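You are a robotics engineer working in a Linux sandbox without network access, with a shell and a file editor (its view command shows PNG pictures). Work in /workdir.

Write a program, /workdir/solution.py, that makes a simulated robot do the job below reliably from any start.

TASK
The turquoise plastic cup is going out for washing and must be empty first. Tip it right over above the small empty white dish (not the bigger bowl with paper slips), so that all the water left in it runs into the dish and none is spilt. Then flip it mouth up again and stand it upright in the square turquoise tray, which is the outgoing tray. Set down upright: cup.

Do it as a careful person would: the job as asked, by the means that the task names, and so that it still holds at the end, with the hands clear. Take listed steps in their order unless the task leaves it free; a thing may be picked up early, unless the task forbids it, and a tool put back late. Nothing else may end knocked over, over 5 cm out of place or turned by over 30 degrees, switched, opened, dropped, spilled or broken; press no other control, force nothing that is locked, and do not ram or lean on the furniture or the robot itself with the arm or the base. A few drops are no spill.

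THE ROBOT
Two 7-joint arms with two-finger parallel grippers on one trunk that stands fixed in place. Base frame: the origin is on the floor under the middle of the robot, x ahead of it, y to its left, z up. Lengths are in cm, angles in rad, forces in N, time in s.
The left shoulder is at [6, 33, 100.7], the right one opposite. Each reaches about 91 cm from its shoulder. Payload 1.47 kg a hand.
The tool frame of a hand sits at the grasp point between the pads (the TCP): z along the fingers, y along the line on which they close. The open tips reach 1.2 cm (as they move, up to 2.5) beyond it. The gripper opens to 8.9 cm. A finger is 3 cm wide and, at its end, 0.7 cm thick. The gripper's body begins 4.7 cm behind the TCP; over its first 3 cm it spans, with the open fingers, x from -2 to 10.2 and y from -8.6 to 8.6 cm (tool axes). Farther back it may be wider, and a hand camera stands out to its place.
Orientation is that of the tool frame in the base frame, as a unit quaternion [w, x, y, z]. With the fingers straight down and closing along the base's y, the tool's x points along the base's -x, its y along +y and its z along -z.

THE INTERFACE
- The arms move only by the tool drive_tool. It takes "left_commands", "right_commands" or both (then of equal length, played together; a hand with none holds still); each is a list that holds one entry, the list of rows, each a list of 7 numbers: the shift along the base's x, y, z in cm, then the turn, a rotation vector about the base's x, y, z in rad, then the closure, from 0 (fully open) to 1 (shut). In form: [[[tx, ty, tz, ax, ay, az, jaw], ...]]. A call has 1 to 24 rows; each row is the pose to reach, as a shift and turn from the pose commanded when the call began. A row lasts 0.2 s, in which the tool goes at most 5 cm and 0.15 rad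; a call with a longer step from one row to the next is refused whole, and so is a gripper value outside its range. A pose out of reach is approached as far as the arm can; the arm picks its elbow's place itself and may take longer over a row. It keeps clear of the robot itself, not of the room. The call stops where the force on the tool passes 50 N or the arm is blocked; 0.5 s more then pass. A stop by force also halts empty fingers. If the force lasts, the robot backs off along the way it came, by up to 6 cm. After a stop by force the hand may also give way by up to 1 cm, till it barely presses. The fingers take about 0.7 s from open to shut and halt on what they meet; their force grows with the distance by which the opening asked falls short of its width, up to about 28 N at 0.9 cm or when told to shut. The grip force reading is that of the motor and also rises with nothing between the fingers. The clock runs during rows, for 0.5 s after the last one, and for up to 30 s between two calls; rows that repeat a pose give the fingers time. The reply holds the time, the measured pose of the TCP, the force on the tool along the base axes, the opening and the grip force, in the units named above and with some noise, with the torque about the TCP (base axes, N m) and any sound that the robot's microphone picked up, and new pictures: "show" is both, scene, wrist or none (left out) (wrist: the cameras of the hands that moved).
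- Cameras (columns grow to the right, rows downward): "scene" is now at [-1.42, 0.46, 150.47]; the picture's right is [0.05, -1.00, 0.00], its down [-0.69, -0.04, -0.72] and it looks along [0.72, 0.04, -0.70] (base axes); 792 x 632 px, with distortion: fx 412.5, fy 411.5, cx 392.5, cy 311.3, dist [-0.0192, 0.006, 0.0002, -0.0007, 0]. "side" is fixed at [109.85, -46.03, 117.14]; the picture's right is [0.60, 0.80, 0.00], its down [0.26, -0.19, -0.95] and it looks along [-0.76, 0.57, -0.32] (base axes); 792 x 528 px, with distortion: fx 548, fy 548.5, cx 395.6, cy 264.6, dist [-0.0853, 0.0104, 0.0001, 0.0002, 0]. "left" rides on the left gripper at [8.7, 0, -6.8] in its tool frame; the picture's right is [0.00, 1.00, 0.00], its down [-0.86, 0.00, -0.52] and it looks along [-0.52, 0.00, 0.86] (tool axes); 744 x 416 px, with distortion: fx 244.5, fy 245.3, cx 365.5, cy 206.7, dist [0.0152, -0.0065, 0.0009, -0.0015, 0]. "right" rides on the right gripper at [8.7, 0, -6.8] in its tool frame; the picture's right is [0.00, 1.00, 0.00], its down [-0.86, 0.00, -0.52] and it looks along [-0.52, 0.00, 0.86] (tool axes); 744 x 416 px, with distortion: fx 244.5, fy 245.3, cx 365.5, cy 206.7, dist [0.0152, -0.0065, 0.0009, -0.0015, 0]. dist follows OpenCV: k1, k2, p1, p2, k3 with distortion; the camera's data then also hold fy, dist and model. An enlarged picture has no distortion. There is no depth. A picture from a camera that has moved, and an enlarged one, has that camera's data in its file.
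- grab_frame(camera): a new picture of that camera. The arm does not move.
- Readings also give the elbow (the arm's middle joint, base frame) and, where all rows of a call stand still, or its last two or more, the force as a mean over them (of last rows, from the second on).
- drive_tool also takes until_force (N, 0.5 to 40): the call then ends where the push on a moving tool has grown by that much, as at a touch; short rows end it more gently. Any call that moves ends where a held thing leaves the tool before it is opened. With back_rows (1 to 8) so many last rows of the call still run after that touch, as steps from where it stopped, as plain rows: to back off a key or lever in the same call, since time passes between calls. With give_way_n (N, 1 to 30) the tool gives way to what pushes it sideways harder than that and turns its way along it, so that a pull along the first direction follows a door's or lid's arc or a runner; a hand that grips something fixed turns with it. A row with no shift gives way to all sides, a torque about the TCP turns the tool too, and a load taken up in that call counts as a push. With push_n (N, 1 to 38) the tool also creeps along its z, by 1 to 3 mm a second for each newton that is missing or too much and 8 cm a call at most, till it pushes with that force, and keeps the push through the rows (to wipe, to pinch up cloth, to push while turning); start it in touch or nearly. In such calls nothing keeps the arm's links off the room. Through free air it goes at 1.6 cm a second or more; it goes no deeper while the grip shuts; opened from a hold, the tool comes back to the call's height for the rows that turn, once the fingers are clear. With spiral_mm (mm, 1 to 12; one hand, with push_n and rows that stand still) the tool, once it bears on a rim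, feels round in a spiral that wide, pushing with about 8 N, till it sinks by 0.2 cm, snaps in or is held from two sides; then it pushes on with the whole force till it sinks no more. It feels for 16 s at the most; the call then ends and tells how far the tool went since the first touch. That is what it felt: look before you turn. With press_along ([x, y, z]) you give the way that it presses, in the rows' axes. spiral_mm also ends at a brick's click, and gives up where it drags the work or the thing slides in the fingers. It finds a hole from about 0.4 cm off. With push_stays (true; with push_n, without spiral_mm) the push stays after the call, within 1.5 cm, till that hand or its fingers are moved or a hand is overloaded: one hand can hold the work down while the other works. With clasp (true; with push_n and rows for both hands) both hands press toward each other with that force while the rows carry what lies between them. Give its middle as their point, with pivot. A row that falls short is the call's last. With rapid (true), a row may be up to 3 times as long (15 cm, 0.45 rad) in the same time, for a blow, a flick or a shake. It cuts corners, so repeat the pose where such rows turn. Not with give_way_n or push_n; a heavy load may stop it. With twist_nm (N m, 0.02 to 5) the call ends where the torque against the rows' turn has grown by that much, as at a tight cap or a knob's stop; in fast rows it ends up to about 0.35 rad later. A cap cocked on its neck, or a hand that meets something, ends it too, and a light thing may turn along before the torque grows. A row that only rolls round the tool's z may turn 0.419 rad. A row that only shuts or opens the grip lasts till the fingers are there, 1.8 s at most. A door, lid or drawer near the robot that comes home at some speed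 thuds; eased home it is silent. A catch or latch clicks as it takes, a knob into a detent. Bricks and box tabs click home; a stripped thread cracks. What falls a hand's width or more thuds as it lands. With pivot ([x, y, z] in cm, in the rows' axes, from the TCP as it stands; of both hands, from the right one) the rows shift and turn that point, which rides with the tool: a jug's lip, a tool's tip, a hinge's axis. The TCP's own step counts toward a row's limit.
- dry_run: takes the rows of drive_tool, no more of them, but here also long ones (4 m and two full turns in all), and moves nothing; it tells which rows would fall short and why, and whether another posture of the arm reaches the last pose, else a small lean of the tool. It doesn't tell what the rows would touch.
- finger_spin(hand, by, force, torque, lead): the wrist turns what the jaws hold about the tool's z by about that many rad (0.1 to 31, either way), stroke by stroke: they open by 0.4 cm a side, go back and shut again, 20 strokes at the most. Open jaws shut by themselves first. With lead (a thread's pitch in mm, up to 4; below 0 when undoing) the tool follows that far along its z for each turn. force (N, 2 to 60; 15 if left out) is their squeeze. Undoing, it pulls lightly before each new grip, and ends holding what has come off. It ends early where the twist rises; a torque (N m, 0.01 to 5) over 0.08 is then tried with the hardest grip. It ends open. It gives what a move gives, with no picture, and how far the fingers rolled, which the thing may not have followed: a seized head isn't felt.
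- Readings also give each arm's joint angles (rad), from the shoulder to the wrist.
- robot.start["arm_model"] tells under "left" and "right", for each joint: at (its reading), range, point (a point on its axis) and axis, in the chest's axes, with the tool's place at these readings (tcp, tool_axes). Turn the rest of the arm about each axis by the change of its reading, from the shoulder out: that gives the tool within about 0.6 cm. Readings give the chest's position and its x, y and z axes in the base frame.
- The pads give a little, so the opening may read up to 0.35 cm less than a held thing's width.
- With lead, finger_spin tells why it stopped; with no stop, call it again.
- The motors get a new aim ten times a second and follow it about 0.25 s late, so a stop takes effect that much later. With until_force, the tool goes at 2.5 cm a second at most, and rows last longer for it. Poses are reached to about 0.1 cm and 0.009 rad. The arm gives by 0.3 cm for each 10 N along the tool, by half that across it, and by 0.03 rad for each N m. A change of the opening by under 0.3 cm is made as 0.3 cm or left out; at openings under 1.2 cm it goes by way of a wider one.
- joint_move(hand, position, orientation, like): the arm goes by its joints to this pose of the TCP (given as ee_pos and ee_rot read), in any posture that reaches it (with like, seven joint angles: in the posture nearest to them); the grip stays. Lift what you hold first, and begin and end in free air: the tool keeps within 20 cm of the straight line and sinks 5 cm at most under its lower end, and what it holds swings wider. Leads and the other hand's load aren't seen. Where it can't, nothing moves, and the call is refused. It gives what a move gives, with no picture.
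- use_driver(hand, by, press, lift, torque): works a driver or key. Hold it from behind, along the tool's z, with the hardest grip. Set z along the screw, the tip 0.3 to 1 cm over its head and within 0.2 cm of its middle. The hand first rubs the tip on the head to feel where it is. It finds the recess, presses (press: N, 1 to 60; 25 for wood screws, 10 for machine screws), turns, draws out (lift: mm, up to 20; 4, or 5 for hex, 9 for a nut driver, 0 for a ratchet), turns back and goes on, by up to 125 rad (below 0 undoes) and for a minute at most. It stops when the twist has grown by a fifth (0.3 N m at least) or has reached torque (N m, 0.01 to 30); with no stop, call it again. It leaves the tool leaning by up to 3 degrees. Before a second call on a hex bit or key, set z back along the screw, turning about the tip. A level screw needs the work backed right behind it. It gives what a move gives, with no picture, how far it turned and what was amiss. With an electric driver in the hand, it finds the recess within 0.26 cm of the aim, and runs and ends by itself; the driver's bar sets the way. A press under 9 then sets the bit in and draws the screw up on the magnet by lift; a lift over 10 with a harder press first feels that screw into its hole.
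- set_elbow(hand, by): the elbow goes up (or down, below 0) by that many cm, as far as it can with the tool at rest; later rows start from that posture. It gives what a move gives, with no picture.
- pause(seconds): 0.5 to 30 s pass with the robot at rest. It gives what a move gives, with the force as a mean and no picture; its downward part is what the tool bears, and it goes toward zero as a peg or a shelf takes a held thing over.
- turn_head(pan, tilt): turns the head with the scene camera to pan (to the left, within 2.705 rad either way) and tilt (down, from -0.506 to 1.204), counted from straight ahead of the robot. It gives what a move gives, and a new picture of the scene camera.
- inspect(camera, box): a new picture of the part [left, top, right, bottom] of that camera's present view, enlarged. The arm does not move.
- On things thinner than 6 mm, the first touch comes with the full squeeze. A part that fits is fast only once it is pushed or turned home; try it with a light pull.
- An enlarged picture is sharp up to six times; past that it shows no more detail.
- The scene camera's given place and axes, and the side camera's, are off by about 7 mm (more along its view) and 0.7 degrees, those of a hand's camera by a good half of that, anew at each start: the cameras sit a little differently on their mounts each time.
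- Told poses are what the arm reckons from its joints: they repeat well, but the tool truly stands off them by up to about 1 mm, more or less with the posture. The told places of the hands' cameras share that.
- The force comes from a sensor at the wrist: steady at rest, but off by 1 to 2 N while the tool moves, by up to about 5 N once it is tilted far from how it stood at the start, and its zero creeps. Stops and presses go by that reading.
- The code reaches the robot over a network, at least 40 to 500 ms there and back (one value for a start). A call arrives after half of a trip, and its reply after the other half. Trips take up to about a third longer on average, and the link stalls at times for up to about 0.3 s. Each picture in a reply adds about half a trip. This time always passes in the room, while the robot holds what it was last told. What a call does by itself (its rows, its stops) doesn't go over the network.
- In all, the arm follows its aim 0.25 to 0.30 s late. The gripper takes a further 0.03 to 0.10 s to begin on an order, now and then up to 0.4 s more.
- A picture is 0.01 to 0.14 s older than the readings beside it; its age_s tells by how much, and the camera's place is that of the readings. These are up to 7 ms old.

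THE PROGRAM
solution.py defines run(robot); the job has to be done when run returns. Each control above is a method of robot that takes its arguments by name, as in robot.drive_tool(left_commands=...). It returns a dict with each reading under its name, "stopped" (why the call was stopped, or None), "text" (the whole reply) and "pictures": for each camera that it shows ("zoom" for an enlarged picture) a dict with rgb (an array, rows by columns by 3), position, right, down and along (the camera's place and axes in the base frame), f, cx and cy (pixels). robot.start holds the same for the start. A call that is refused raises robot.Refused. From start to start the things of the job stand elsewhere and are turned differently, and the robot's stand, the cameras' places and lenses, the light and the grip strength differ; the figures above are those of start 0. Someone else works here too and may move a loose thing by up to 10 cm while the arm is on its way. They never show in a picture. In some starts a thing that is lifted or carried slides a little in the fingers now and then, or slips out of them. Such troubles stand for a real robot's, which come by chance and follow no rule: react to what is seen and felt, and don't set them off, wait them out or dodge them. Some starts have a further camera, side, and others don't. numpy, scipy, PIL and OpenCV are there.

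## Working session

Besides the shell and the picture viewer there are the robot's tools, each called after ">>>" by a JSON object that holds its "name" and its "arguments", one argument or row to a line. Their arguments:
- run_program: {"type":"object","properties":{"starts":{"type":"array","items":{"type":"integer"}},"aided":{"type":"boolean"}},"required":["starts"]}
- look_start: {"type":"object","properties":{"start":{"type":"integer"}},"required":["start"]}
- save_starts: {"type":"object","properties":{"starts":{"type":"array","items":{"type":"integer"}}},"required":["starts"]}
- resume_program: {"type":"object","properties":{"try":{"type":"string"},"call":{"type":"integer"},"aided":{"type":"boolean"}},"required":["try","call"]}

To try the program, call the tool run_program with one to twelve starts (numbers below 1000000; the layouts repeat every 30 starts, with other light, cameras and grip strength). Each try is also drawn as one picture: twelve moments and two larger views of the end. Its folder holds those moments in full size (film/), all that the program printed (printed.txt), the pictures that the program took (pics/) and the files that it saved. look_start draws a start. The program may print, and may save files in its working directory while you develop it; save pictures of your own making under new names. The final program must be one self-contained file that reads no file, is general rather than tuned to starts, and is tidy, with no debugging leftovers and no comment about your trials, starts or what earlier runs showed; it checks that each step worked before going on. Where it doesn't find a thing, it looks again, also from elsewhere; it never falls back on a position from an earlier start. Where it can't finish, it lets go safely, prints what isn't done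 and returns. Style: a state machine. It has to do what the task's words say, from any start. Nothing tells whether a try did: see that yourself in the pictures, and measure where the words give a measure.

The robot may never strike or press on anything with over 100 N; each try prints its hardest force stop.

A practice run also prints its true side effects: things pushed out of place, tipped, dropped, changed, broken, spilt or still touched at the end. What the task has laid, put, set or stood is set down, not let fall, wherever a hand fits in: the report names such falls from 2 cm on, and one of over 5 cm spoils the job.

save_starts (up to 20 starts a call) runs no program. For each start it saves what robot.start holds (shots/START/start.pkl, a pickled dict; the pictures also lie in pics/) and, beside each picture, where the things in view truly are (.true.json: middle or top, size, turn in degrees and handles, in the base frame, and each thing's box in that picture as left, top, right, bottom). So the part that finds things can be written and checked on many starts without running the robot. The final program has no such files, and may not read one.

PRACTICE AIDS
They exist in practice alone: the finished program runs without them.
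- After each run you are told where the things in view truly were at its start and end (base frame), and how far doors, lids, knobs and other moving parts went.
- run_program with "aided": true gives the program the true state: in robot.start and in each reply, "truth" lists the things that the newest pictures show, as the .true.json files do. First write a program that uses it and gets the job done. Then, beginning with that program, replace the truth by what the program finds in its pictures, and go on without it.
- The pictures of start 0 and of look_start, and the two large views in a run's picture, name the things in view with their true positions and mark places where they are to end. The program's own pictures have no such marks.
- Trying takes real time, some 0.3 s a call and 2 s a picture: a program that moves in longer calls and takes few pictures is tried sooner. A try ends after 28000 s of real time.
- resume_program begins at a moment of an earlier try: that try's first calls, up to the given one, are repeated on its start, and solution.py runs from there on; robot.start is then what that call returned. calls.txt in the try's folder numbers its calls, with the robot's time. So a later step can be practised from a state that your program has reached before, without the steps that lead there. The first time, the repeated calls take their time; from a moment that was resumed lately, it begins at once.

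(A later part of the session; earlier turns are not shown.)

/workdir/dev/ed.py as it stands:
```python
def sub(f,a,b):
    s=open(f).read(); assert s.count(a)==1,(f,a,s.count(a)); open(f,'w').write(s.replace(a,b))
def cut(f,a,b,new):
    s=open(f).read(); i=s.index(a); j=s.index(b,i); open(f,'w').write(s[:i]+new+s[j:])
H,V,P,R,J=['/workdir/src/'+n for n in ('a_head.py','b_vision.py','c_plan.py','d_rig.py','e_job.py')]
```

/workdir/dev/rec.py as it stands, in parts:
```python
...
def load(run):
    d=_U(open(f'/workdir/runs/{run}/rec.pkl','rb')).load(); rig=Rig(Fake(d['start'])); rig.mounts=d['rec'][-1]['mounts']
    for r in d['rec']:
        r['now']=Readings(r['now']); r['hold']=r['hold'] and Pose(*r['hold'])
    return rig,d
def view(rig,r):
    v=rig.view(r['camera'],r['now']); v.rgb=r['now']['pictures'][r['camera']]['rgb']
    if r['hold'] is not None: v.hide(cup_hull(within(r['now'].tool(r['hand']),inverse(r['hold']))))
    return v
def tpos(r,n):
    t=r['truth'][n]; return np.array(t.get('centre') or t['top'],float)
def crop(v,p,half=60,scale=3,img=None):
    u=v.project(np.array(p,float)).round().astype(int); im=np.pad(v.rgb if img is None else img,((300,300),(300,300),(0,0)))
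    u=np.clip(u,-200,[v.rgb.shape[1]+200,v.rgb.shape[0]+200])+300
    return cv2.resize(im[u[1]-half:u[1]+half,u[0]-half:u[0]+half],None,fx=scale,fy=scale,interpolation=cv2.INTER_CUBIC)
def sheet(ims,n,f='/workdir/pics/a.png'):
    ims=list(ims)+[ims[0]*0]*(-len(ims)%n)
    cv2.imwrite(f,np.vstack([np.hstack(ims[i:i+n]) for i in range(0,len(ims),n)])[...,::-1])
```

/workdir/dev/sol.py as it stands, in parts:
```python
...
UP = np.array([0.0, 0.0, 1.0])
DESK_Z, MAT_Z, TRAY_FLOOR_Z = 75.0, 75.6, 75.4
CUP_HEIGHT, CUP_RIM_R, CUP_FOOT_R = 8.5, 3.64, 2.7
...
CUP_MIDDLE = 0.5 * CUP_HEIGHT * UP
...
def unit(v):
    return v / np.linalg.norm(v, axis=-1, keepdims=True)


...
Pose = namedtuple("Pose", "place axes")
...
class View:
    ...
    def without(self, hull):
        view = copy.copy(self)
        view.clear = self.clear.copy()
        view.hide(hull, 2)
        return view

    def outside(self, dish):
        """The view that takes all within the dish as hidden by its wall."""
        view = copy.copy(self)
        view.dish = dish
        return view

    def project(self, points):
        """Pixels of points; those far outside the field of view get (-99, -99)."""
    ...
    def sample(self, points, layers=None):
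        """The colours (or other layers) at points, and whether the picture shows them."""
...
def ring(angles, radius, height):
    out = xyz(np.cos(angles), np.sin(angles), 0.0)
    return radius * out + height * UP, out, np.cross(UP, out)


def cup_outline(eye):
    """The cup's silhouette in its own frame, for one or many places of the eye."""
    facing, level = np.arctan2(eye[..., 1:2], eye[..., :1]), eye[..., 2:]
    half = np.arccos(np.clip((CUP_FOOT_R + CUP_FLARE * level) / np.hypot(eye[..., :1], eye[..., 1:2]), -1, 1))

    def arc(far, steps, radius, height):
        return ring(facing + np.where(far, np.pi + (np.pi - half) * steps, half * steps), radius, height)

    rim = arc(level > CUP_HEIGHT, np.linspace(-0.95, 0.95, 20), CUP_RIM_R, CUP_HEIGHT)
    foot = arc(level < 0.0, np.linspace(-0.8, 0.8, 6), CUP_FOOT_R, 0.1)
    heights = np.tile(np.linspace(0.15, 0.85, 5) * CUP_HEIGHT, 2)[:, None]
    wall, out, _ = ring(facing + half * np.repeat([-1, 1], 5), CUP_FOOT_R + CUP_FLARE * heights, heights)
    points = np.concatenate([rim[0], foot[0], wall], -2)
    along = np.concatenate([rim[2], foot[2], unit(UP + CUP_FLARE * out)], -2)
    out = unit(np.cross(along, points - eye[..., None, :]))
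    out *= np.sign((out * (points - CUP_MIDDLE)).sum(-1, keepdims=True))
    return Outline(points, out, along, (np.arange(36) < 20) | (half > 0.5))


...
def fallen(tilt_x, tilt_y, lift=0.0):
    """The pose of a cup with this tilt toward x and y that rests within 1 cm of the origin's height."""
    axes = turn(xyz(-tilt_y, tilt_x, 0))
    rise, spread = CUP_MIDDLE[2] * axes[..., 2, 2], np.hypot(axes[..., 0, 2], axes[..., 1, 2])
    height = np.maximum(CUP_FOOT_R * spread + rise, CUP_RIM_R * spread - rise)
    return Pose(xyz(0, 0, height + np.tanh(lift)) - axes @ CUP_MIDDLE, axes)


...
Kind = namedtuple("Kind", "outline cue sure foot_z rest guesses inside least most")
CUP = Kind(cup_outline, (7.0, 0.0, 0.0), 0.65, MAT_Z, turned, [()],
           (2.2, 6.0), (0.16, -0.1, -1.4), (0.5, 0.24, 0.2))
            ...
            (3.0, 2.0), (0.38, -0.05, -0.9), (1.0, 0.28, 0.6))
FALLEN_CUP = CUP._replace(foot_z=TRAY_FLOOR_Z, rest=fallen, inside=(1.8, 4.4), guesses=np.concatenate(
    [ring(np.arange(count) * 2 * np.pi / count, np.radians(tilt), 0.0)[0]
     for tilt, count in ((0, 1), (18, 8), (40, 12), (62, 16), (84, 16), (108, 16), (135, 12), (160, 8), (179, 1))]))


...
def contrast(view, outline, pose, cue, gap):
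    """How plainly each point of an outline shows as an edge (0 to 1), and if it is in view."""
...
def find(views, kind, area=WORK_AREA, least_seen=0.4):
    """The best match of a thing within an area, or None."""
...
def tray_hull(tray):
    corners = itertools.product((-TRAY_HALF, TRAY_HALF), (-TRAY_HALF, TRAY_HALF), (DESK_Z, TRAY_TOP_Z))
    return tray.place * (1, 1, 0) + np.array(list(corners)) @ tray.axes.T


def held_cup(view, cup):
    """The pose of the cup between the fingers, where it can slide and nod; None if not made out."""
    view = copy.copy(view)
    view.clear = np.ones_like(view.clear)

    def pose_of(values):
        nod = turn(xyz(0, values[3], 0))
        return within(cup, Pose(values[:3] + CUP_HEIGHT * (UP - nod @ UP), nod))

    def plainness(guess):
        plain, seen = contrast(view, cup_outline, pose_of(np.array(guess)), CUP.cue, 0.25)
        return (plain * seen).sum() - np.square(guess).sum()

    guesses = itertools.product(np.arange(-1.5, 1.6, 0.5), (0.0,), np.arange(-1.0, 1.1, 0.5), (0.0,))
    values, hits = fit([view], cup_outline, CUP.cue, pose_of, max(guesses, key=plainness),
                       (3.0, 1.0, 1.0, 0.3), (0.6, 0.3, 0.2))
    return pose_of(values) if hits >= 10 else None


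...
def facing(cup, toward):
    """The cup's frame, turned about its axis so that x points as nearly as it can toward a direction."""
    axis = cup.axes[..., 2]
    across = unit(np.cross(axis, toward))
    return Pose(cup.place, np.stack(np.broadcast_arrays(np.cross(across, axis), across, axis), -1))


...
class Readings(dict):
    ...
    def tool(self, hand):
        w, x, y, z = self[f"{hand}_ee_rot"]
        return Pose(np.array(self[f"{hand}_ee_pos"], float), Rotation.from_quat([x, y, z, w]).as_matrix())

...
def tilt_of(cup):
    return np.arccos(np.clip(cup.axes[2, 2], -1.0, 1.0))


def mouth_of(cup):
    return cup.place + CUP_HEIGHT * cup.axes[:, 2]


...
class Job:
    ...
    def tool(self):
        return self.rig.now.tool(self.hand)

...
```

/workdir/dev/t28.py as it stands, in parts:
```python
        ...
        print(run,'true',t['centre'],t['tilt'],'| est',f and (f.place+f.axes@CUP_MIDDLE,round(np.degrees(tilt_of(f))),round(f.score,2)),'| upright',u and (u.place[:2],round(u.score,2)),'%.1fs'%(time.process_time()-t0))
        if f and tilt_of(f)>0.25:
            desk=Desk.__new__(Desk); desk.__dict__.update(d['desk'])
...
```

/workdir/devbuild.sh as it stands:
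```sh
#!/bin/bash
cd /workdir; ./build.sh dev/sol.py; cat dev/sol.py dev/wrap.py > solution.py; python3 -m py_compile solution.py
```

```bash
cd /workdir/dev && cat > t30.py <<'EOF'
from rec import *
run=sys.argv[1]; k=int(sys.argv[2])
rig,d=load(run); R=d['rec']; idx=[i for i,r in enumerate(R) if r['state']=='survey']
groups=[g for g in np.split(idx,np.where(np.diff(idx)>1)[0]+1)]
print([len(g) for g in groups])
g=groups[k]; ims=[]
for i in g:
    r=R[i]; v=view(rig,r); im=v.rgb.copy(); im[v.clear==0]//=2
    ims.append(crop(v,tpos(r,'cup'),60,3,im)); print(r['camera'],v.eye,v.mat, v.sample(tpos(r,'cup')[None])[0]-v.mat)
sheet(ims,4)
EOF
python3 t30.py 017_start0 -1
```

```text
[4, 8, 8, 4, 4, 4, 8]
left [ 28.1   36.57 119.43] [-0.11 -0.11  5.05] [[0.32 0.1  0.32]]
right [ 26.95 -37.32 119.45] [-0.15 -0.12  5.02] [[ 0.34  0.07 -0.62]]
left [ 52.89  17.72 114.42] [-0.1  -0.1   4.99] [[0.29 0.09 0.32]]
right [ 51.8  -17.73 115.01] [-0.14 -0.12  5.04] [[0.31 0.09 0.31]]
left [ 38.89  22.57 117.42] [-0.11 -0.1   5.03] [[0.31 0.1  0.32]]
right [ 37.81 -22.55 117.98] [-0.14 -0.12  5.1 ] [[0.29 0.1  0.39]]
left [ 59.99  17.18 113.66] [-0.1 -0.1  5. ] [[0.3  0.08 0.12]]
right [ 58.81 -17.14 114.07] [-0.14 -0.12  5.15] [[0.3  0.08 0.23]]
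```

View /workdir/pics/a.png

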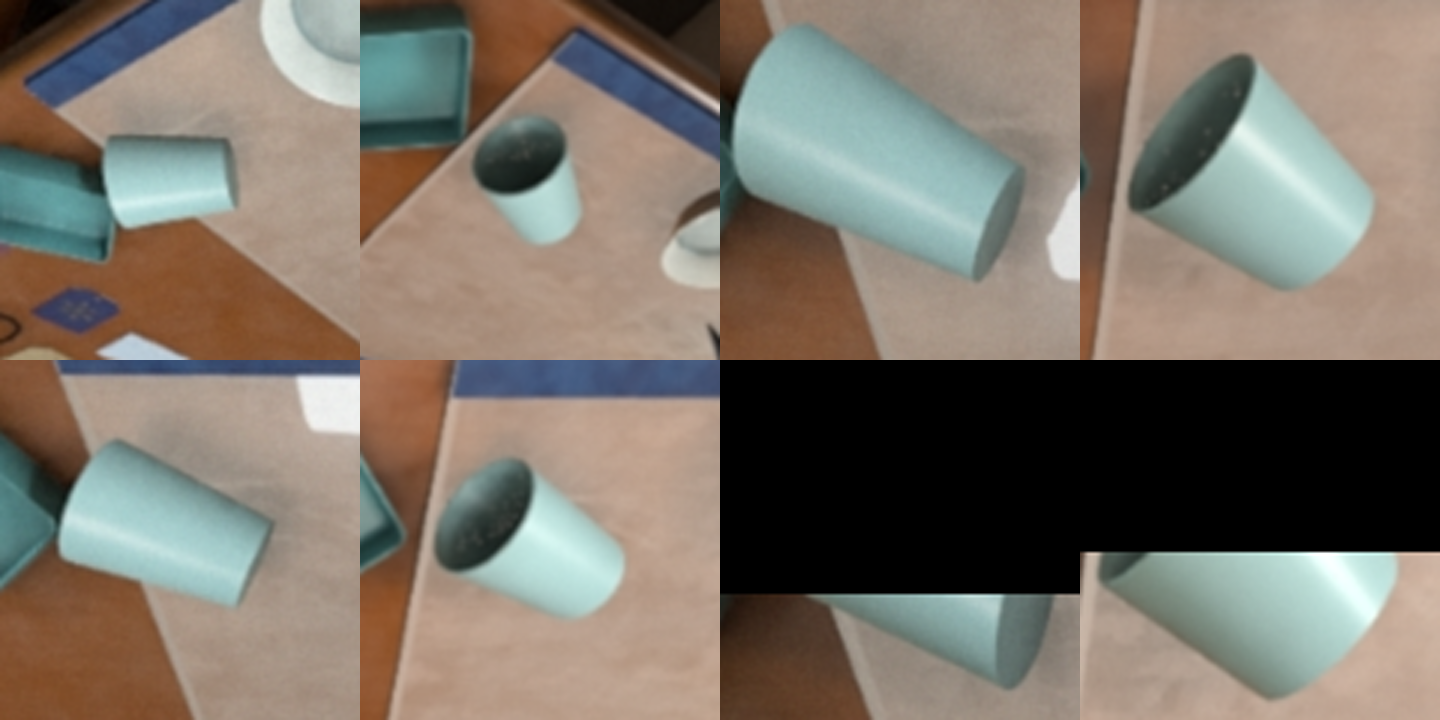

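```bash
cd /workdir/dev && python3 - <<'EOF'
from ed import *
sub(V,'''FALLEN_CUP = CUP._replace(foot_z=TRAY_FLOOR_Z, rest=fallen, inside=(1.8, 4.4), guesses=np.concatenate(
    [ring(np.arange(count) * 2 * np.pi / count, np.radians(tilt), 0.0)[0]
     for tilt, count in ((0, 1), (18, 8), (40, 12), (62, 16), (84, 16), (108, 16), (135, 12), (160, 8), (179, 1))]))
''','''ALL_TILTS = np.concatenate(
    [ring(np.arange(count) * 2 * np.pi / count, np.radians(tilt), 0.0)[0]
     for tilt, count in ((0, 1), (18, 8), (40, 12), (62, 16), (84, 16), (108, 16), (135, 12), (160, 8), (179, 1))])
FALLEN_CUP = Kind(cup_outline, CUP.cue, CUP.sure, TRAY_FLOOR_Z, fallen, ALL_TILTS,
                  (1.8, 4.4), (0.14, -0.1, -1.6), (0.5, 0.24, 0.8))
''')
EOF
cd .. && ./devbuild.sh && cd dev && sed -i 's/if f and tilt_of(f)>0.25:/if f and tilt_of(f)>0.25 and PLAN:/; s/^# re-identify.*/import os; PLAN=os.environ.get("PLAN")/' t28.py && python3 t28.py 017_start0 017_start1 017_start12 017_start3 017_start4 017_start7 016_start26 016_start35 016_start39 015_start39 015_start41 015_start8 2>&1 | sed 's/np.float64//g; s/array//g'
```

```text
017_start0 true [52.5, 18.2, 80.3] 180 | est None | upright None 2.9s
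017_start0 true [52.5, 18.2, 80.3] 180 | est None | upright None 2.6s
017_start0 true [56.7, -0.5, 78.8] 85 | est (([56.56, -0.9 , 78.52]), 81, (0.82)) | upright None 2.8s
017_start0 true [55.7, 2.0, 78.8] 85 | est (([55.53,  1.71, 78.58]), 79, (0.8)) | upright None 3.2s
017_start0 true [51.1, 19.9, 80.9] 114 | est (([50.9 , 19.95, 80.93]), 115, (0.74)) | upright None 3.0s
017_start0 true [56.3, -1.9, 78.8] 85 | est (([56.36, -2.18, 79.2 ]), 89, (0.83)) | upright None 3.1s
016_start39 true [79.9, 11.4, 78.8] 85 | est (([79.27, 11.47, 79.3 ]), 81, (0.82)) | upright None 2.8s
016_start39 true [79.9, 11.4, 78.8] 85 | est (([79.22, 11.49, 79.34]), 82, (0.82)) | upright None 2.8s
016_start39 true [56.1, 23.6, 78.8] 85 | est (([55.99, 23.38, 79.07]), 84, (0.89)) | upright None 2.7s
016_start39 true [58.6, 24.9, 78.8] 85 | est (([58.42, 24.78, 79.15]), 83, (0.87)) | upright None 2.7s
015_start39 true [76.1, 29.3, 80.3] 180 | est (([75.18, 29.16, 80.88]), 172, (0.78)) | upright None 2.8s
015_start41 true [74.4, -26.4, 78.4] 85 | est (([ 74.28, -26.57,  78.51]), 84, (0.87)) | upright None 3.0s
015_start8 true [69.2, -1.9, 78.8] 85 | est (([69.33, -1.88, 78.69]), 83, (0.98)) | upright None 2.5s
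```

```bash
cd /workdir/dev && python3 t30.py 017_start0 1
```

```text
[4, 8, 8, 4, 4, 4, 8]
left [ 28.1   36.52 119.39] [-0.11 -0.11  4.96] [[0.36 0.11 0.07]]
right [ 26.91 -37.28 119.4 ] [-0.15 -0.12  5.1 ] [[ 0.33  0.07 -0.23]]
left [ 52.87  17.7  114.43] [-0.11 -0.1   5.1 ] [[0.31 0.1  0.27]]
right [ 51.87 -17.77 115.  ] [-0.15 -0.12  5.09] [[ 0.32  0.07 -0.21]]
left [ 38.87  22.47 117.43] [-0.11 -0.1   5.11] [[0.29 0.1  0.32]]
right [ 37.87 -22.56 118.  ] [-0.15 -0.12  5.1 ] [[ 0.32  0.07 -0.25]]
left [ 59.97  17.1  113.68] [-0.1 -0.1  5. ] [[ 0.16  0.07 -0.06]]
right [ 58.96 -17.15 114.1 ] [-0.14 -0.12  5.09] [[0.06 0.04 0.24]]
```

View /workdir/pics/a.png

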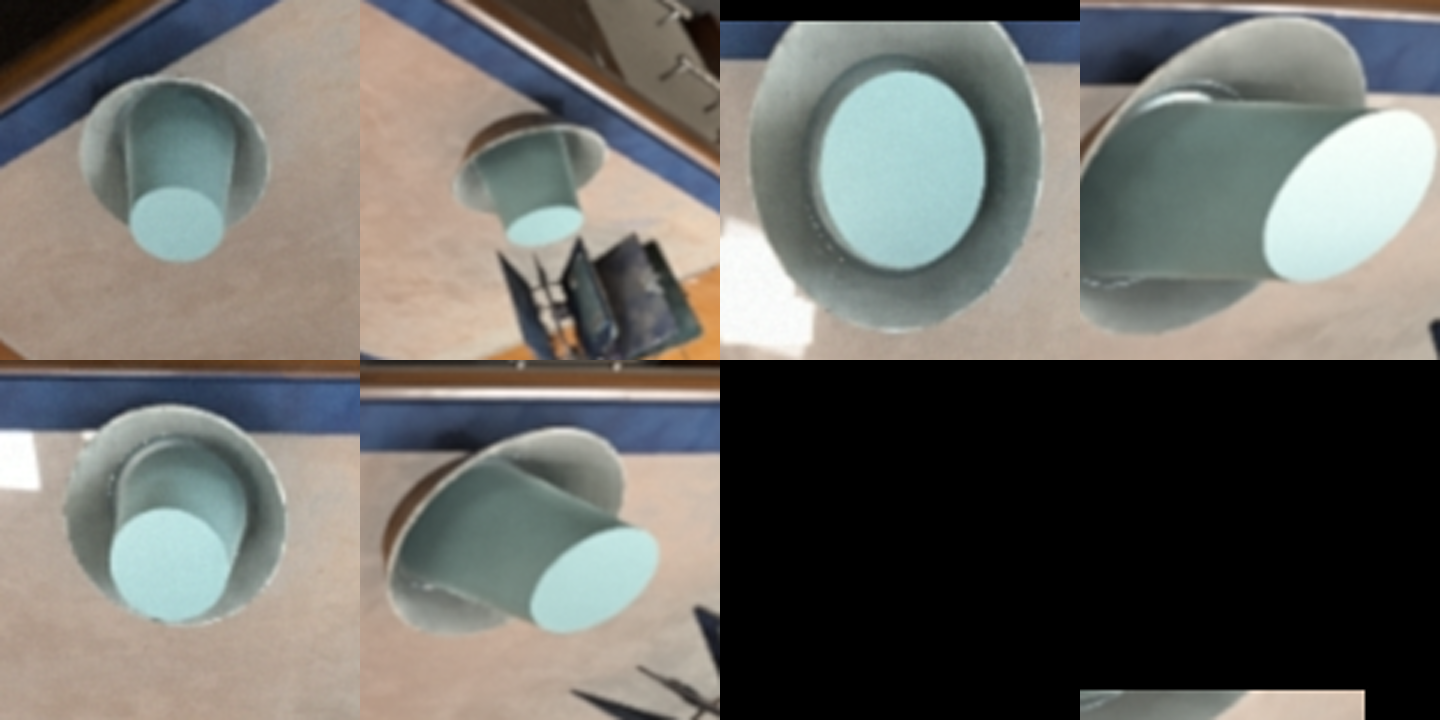

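```bash
cd /workdir/dev && cat > t31.py <<'EOF'
from rec import *
run=sys.argv[1]; k=int(sys.argv[2])
rig,d=load(run); R=d['rec']; idx=[i for i,r in enumerate(R) if r['state']=='survey']
g=[g for g in np.split(idx,np.where(np.diff(idx)>1)[0]+1)][k]
rs=[R[i] for i in g[:4]]; views=[view(rig,r) for r in rs]; tray=Pose(*rs[-1]['poses']['tray']); t=rs[-1]['truth']['cup']
views=[v.without(tray_hull(tray)).outside(rs[-1]['places']['dish']) for v in views]
f=find(views,FALLEN_CUP._replace(sure=0.0)); print(t, f and (f.place+f.axes@CUP_MIDDLE,np.degrees(tilt_of(f)),f.score))
p=fallen(np.radians(179.),0.0); p=Pose(np.array(t['centre'])-p.axes@CUP_MIDDLE,p.axes)
for v in views:
    for q in (p,f):
        if q: c,s=contrast(v,cup_outline,q,CUP.cue,0.45); print(np.where(s,c,-1).round(1))
EOF
python3 t31.py 017_start0 1
```

```text
{'name': 'brush water cup', 'centre': [52.5, 18.2, 80.3], 'size': [7.2, 7.0, 8.5], 'yaw': 76.0, 'tilt': 180, 'foot_top_z': [76.0, 84.5]} (array([53.56, 18.52, 80.45]), np.float64(154.48456164363793), np.float64(0.6254680916374805))
[-1.  -1.  -1.  -1.  -1.  -1.  -1.  -1.  -1.  -1.  -1.  -1.  -1.  -1.  -1.  -1.  -1.  -1.  -1.  -1.   1.   1.   1.   1.   1.   1.   0.8  0.9  0.7 -1.  -1.   1.   0.8  0.6 -1.  -1. ]
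[-1.  -1.  -1.  -1.  -1.  -1.  -1.  -1.  -1.  -1.  -1.  -1.  -1.  -1.  -1.  -1.  -1.  -1.  -1.  -1.   1.   1.   1.   1.   1.   0.9  0.4  0.2 -1.  -1.  -1.   1.   1.   1.   1.  -1. ]
[-1.  -1.  -1.  -1.  -1.  -1.  -1.  -1.  -1.  -1.  -1.  -1.  -1.  -1.  -1.  -1.  -1.  -1.  -1.  -1.   0.3  1.   1.   1.   0.7  0.3  0.3  0.4  0.4 -1.  -1.   0.1  0.5  0.3 -1.  -1. ]
[-1.  -1.  -1.  -1.  -1.  -1.  -1.  -1.  -1.  -1.  -1.  -1.  -1.  -1.  -1.  -1.  -1.  -1.  -1.  -1.   0.   0.4  1.   1.   1.   0.8  0.1  0.5  1.   1.  -1.   0.5  0.6  0.5 -1.  -1. ]
[-1.  -1.  -1.  -1.  -1.  -1.  -1.  -1.  -1.  -1.  -1.  -1.  -1.  -1.  -1.  -1.  -1.  -1.  -1.  -1.   0.5  0.4  0.6  0.5  0.3  0.1  0.   0.1  0.1 -1.  -1.   0.5  0.5  0.5 -1.  -1. ]
[-1.  -1.  -1.  -1.  -1.  -1.  -1.  -1.  -1.  -1.  -1.  -1.  -1.  -1.  -1.  -1.  -1.  -1.  -1.  -1.   0.7  0.6  0.5  0.4  0.7  0.5  0.2  0.1  0.1 -1.  -1.   0.6  0.6  0.5 -1.  -1. ]
[-1.  -1.  -1.  -1.  -1.  -1.  -1.  -1.  -1.  -1.  -1.  -1.  -1.  -1.  -1.  -1.  -1.  -1.  -1.  -1.   0.   0.   0.3  0.9  1.   1.   0.3  0.5  0.5 -1.  -1.   0.   0.2  0.2 -1.  -1. ]
[-1.  -1.  -1.  -1.  -1.  -1.  -1.  -1.  -1.  -1.  -1.  -1.  -1.  -1.  -1.  -1.  -1.  -1.  -1.  -1.   0.   0.   0.5  0.6  0.6  1.   0.8  0.5  1.   1.  -1.   0.8  0.5 -1.  -1.  -1. ]
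```

```bash
cd /workdir/dev && cat > t32.py <<'EOF'
from rec import *
ims=[]
for run in sys.argv[1:]:
    rig,d=load(run); R=d['rec']
    for i,r in enumerate(R):
        if r['state']!='grasp' or r['truth']['cup']['tilt']<30: continue
        v=view(rig,r); tool=r['now'].tool(r['hand']); c=Pose(*r['poses']['cup'])
        e=facing(c,tool.axes[:,2]); f=held_cup(v,e)
        im=cv2.resize(v.rgb,None,fx=2,fy=2,interpolation=cv2.INTER_CUBIC)
        for q,col in((e,(255,0,0)),(f,(255,255,0))):
            if q is None: continue
            sh=cup_outline((v.eye-q.place)@q.axes)
            for u in v.project(q.place+sh.points@q.axes.T): cv2.circle(im,tuple(((u+0.5)*2).round().astype(int)),3,col,-1)
        ims.append(im[200:832,430:1030]); t=r['truth']['cup']
        print(run,i,'true',t['centre'],t['tilt'],'exp',e.place+e.axes@CUP_MIDDLE,round(np.degrees(tilt_of(e))),'fit',f and (f.place+f.axes@CUP_MIDDLE,round(np.degrees(tilt_of(f))),'dmouth',mouth_of(f)-mouth_of(e),'dfoot',f.place-e.place))
sheet([cv2.resize(i,None,fx=0.6,fy=0.6,interpolation=cv2.INTER_AREA) for i in ims],4)
EOF
python3 t32.py 017_start0 016_start39 015_start39 015_start41 015_start8 | sed 's/array//g'
```

```text
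017_start0 32 true [52.5, 18.2, 80.3] 180 exp [53.28 17.93 80.3 ] 172 fit None
017_start0 49 true [52.5, 18.2, 80.3] 180 exp [53.06 17.95 80.29] 176 fit (([52.99, 17.97, 80.83]), 169, 'dmouth', ([ 0.49, -0.11,  0.61]), 'dfoot', ([-0.61,  0.16,  0.47]))
017_start0 60 true [56.7, -0.5, 78.8] 85 exp [56.67 -0.69 78.51] 81 fit (([56.86, -0.42, 78.7 ]), 85, 'dmouth', ([ 0.11,  0.26, -0.13]), 'dfoot', ([0.27, 0.28, 0.5 ]))
017_start0 71 true [55.7, 2.0, 78.8] 85 exp [55.76  1.91 78.71] 76 fit (([55.89,  2.16, 78.82]), 86, 'dmouth', ([ 0.33,  0.44, -0.64]), 'dfoot', ([-0.07,  0.06,  0.86]))
017_start0 91 true [51.1, 19.9, 80.9] 114 exp [51.05 20.1  80.93] 115 fit (([51.17, 20.29, 80.91]), 114, 'dmouth', ([0.13, 0.18, 0.01]), 'dfoot', ([ 0.12,  0.2 , -0.04]))
016_start39 23 true [79.9, 11.4, 78.8] 85 exp [78.22 11.61 79.3 ] 81 fit (([79.77, 11.19, 78.63]), 83, 'dmouth', ([ 1.57, -0.39, -0.82]), 'dfoot', ([ 1.52, -0.45, -0.53]))
016_start39 33 true [79.9, 11.4, 78.8] 85 exp [79.35 11.53 79.36] 83 fit (([79.89, 11.33, 78.71]), 84, 'dmouth', ([ 0.55, -0.2 , -0.7 ]), 'dfoot', ([ 0.53, -0.22, -0.6 ]))
016_start39 43 true [56.1, 23.6, 78.8] 85 exp [55.9  23.59 79.07] 84 fit (([56.18, 23.59, 78.73]), 87, 'dmouth', ([ 0.32,  0.05, -0.54]), 'dfoot', ([ 0.23, -0.04, -0.14]))
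016_start39 53 true [58.6, 24.9, 78.8] 85 exp [58.36 25.01 79.15] 83 fit (([58.66, 24.96, 78.68]), 87, 'dmouth', ([ 0.36,  0.03, -0.81]), 'dfoot', ([ 0.23, -0.13, -0.13]))
015_start39 34 true [76.1, 29.3, 80.3] 180 exp [75.19 28.71 81.43] 37 fit (([75.71, 29.89, 80.66]), 17, 'dmouth', ([-0.43,  0.04, -0.11]), 'dfoot', ([ 1.47,  2.32, -1.44]))
015_start41 25 true [74.4, -26.4, 78.4] 85 exp [ 74.6  -26.28  78.51] 84 fit (([ 74.6 , -26.38,  78.38]), 86, 'dmouth', ([ 0.02, -0.09, -0.28]), 'dfoot', ([-0.01, -0.11,  0.02]))
015_start8 25 true [69.2, -1.9, 78.8] 85 exp [69.34 -1.98 78.71] 84 fit (([69.28, -1.98, 78.69]), 86, 'dmouth', ([-0.05, -0.07, -0.21]), 'dfoot', ([-0.06,  0.06,  0.17]))
```

View /workdir/pics/a.png

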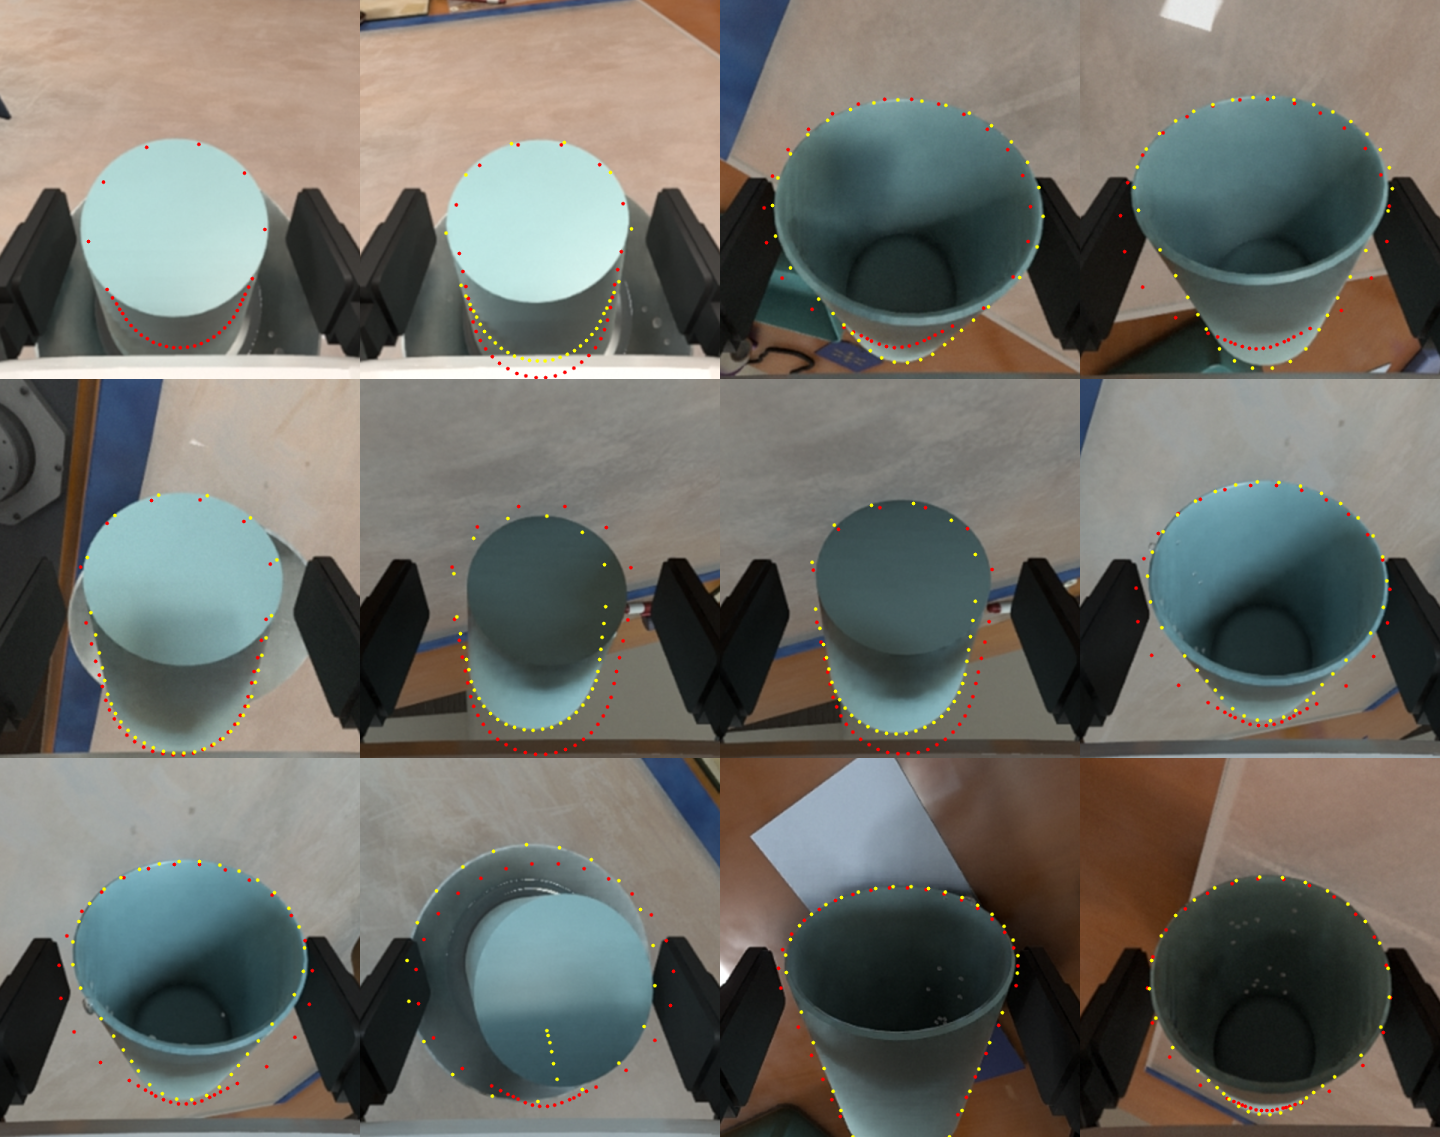

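```bash
cd /workdir/dev && rm -rf src_v5 && cp -r ../src src_v5 && python3 - <<'EOF'
from ed import *
cut(V,'''    def arc(far, steps, radius, height):''','''    heights = np.tile(''','''    def arc(of_foot, steps):
        """Points on the rim or the foot: on its far side if that end faces the eye, else on its near side."""
        far = np.where(of_foot, level < 0.0, level > CUP_HEIGHT)
        return ring(facing + np.where(far, np.pi + (np.pi - half) * steps, half * steps),
                    np.where(of_foot, CUP_FOOT_R, CUP_RIM_R)[..., None], np.where(of_foot, 0.1, CUP_HEIGHT)[..., None])

    foot_first = (level < 0.0) & (half < 2.5)
    first, second = arc(foot_first, np.linspace(-0.95, 0.95, 20)), arc(~foot_first, np.linspace(-0.8, 0.8, 6))
''')
sub(V,'''np.concatenate([rim[0], foot[0], wall], -2)''','''np.concatenate([first[0], second[0], wall], -2)''')
sub(V,'''np.concatenate([rim[2], foot[2], unit(UP''','''np.concatenate([first[2], second[2], unit(UP''')
sub(V,'''    guesses = itertools.product(np.arange(-1.5, 1.6, 0.5), (0.0,), np.arange(-1.0, 1.1, 0.5), (0.0,))''',
'''    guesses = itertools.product(np.arange(-1.5, 1.6, 0.5), (-0.8, 0.0, 0.8), np.arange(-1.0, 1.1, 0.5), (0.0,))''')
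EOF
cd .. && ./devbuild.sh && cd dev && python3 t32.py 017_start0 016_start39 015_start39 015_start41 015_start8 | sed 's/array//g';  python3 t28.py 017_start0 016_start39 015_start39 015_start41 015_start8 2>&1 | sed 's/np.float64//g; s/array//g'; cat t25.py
```

```text
017_start0 32 true [52.5, 18.2, 80.3] 180 exp [53.28 17.93 80.3 ] 172 fit (([52.78, 17.96, 80.84]), 176, 'dmouth', ([-0.8 ,  0.02,  0.51]), 'dfoot', ([-0.19,  0.04,  0.58]))
017_start0 49 true [52.5, 18.2, 80.3] 180 exp [53.06 17.95 80.29] 176 fit (([52.94, 17.97, 80.79]), 171, 'dmouth', ([ 0.28, -0.07,  0.55]), 'dfoot', ([-0.52,  0.13,  0.46]))
017_start0 60 true [56.7, -0.5, 78.8] 85 exp [56.67 -0.69 78.51] 81 fit (([56.86, -0.43, 78.71]), 85, 'dmouth', ([ 0.1 ,  0.26, -0.11]), 'dfoot', ([0.26, 0.28, 0.5 ]))
017_start0 71 true [55.7, 2.0, 78.8] 85 exp [55.76  1.91 78.71] 76 fit (([55.89,  2.16, 78.82]), 86, 'dmouth', ([ 0.33,  0.44, -0.64]), 'dfoot', ([-0.07,  0.06,  0.86]))
017_start0 91 true [51.1, 19.9, 80.9] 114 exp [51.05 20.1  80.93] 115 fit (([51.2 , 20.36, 81.05]), 115, 'dmouth', ([0.15, 0.28, 0.09]), 'dfoot', ([0.15, 0.25, 0.16]))
016_start39 23 true [79.9, 11.4, 78.8] 85 exp [78.22 11.61 79.3 ] 81 fit (([79.77, 11.69, 78.85]), 83, 'dmouth', ([ 1.58,  0.12, -0.63]), 'dfoot', ([ 1.52,  0.05, -0.26]))
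016_start39 33 true [79.9, 11.4, 78.8] 85 exp [79.35 11.53 79.36] 83 fit (([79.74, 11.57, 78.83]), 84, 'dmouth', ([ 0.4 ,  0.05, -0.62]), 'dfoot', ([ 0.38,  0.02, -0.43]))
016_start39 43 true [56.1, 23.6, 78.8] 85 exp [55.9  23.59 79.07] 84 fit (([56.18, 23.59, 78.73]), 87, 'dmouth', ([ 0.32,  0.05, -0.54]), 'dfoot', ([ 0.23, -0.04, -0.14]))
016_start39 53 true [58.6, 24.9, 78.8] 85 exp [58.36 25.01 79.15] 83 fit (([58.66, 24.96, 78.68]), 87, 'dmouth', ([ 0.36,  0.03, -0.81]), 'dfoot', ([ 0.23, -0.13, -0.13]))
015_start39 34 true [76.1, 29.3, 80.3] 180 exp [75.19 28.71 81.43] 37 fit (([75.71, 29.89, 80.66]), 17, 'dmouth', ([-0.43,  0.04, -0.11]), 'dfoot', ([ 1.47,  2.32, -1.44]))
015_start41 25 true [74.4, -26.4, 78.4] 85 exp [ 74.6  -26.28  78.51] 84 fit (([ 74.6 , -26.38,  78.38]), 86, 'dmouth', ([ 0.02, -0.09, -0.28]), 'dfoot', ([-0.01, -0.11,  0.02]))
015_start8 25 true [69.2, -1.9, 78.8] 85 exp [69.34 -1.98 78.71] 84 fit (([69.28, -1.98, 78.69]), 86, 'dmouth', ([-0.05, -0.07, -0.21]), 'dfoot', ([-0.06,  0.06,  0.17]))
017_start0 true [52.5, 18.2, 80.3] 180 | est (([52.98, 18.19, 80.35]), 170, (0.7)) | upright None 2.9s
017_start0 true [52.5, 18.2, 80.3] 180 | est (([53.04, 18.12, 80.29]), 170, (0.71)) | upright None 2.6s
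017_start0 true [56.7, -0.5, 78.8] 85 | est (([56.54, -0.92, 78.54]), 82, (0.82)) | upright None 2.7s
017_start0 true [55.7, 2.0, 78.8] 85 | est (([55.51,  1.74, 78.58]), 81, (0.77)) | upright None 2.8s
017_start0 true [51.1, 19.9, 80.9] 114 | est (([50.91, 20.02, 81.02]), 113, (0.74)) | upright None 2.9s
017_start0 true [56.3, -1.9, 78.8] 85 | est (([55.96, -1.95, 78.9 ]), 89, (0.82)) | upright None 2.8s
016_start39 true [79.9, 11.4, 78.8] 85 | est (([79.56, 11.46, 79.1 ]), 86, (0.9)) | upright None 3.0s
016_start39 true [79.9, 11.4, 78.8] 85 | est (([79.53, 11.43, 79.23]), 86, (0.89)) | upright None 3.0s
016_start39 true [56.1, 23.6, 78.8] 85 | est (([55.85, 23.42, 79.31]), 80, (0.84)) | upright None 2.9s
016_start39 true [58.6, 24.9, 78.8] 85 | est (([58.33, 24.82, 79.31]), 80, (0.84)) | upright None 2.9s
015_start39 true [76.1, 29.3, 80.3] 180 | est (([75.71, 28.88, 80.89]), 174, (0.8)) | upright None 2.8s
015_start41 true [74.4, -26.4, 78.4] 85 | est (([ 74.04, -26.59,  78.05]), 81, (0.91)) | upright None 2.8s
015_start8 true [69.2, -1.9, 78.8] 85 | est (([69.33, -1.88, 78.69]), 83, (0.98)) | upright None 2.4s
from rec import *
import sol_old
R={}
for run in sorted(glob.glob('/workdir/runs/00[789]_start*')):
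    run=run.split('/')[-1]; rig,d=load(run); rec=d['rec']
    tr=rec[4]['truth']['tray']; hull=tray_hull(Pose(tpos(rec[4],'tray'),turn(np.radians(tr['yaw'])*UP)))
    sets=[('survey',rec[:4],0.4)]+[('watch',[r],0.4) for r in rec[4:7]]+[('appr%d'%i,[r],0.55) for i,r in enumerate([r for r in rec if r['state']=='approach' and r['camera']==r['hand']][:2])]+[('check',[r for r in rec if r['state']=='check'][:2],0.55)]
    for tag,rs,ls in sets:
        if not rs: continue
        vs=[view(rig,r).without(hull) for r in rs]; t=tpos(rs[-1],'cup')
        for nm,m in (('old',sol_old),('new',sol)):
            t0=time.process_time(); f=m.find(vs,m.CUP,WORK_AREA,ls)
            R.setdefault((tag,nm),[]).append([np.nan]*3 if f is None else [apart(f.place,t),f.score,time.process_time()-t0])
        if tag=='survey':
            t0=time.process_time(); f=find(vs,FALLEN_CUP,WORK_AREA,ls)
            R.setdefault((tag,'fallen'),[]).append([np.nan]*5 if f is None else [np.linalg.norm(f.place+f.axes@CUP_MIDDLE-t),f.score,time.process_time()-t0,np.degrees(np.arccos(f.axes[2,2])),f.score-R[tag,'new'][-1][1]])
for k,v in R.items():
    v=np.array(v); print(k,len(v),'none',np.isnan(v[:,0]).sum(),'mean',np.nanmean(v,0),'max',np.nanmax(v,0),'min score %.2f'%np.nanmin(v[:,1]))
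rig,d=load('010_start26'); rs=[r for r in d['rec'] if r['state']=='survey'][4:8]; r=rs[-1]
hull=tray_hull(Pose(tpos(r,'tray'),turn(np.radians(r['truth']['tray']['yaw'])*UP)))
vs=[view(rig,r).without(hull) for r in rs]; f=find(vs,FALLEN_CUP); print(f.place+f.axes@CUP_MIDDLE,f.axes[:,2],f.score,r['truth']['cup'])
```

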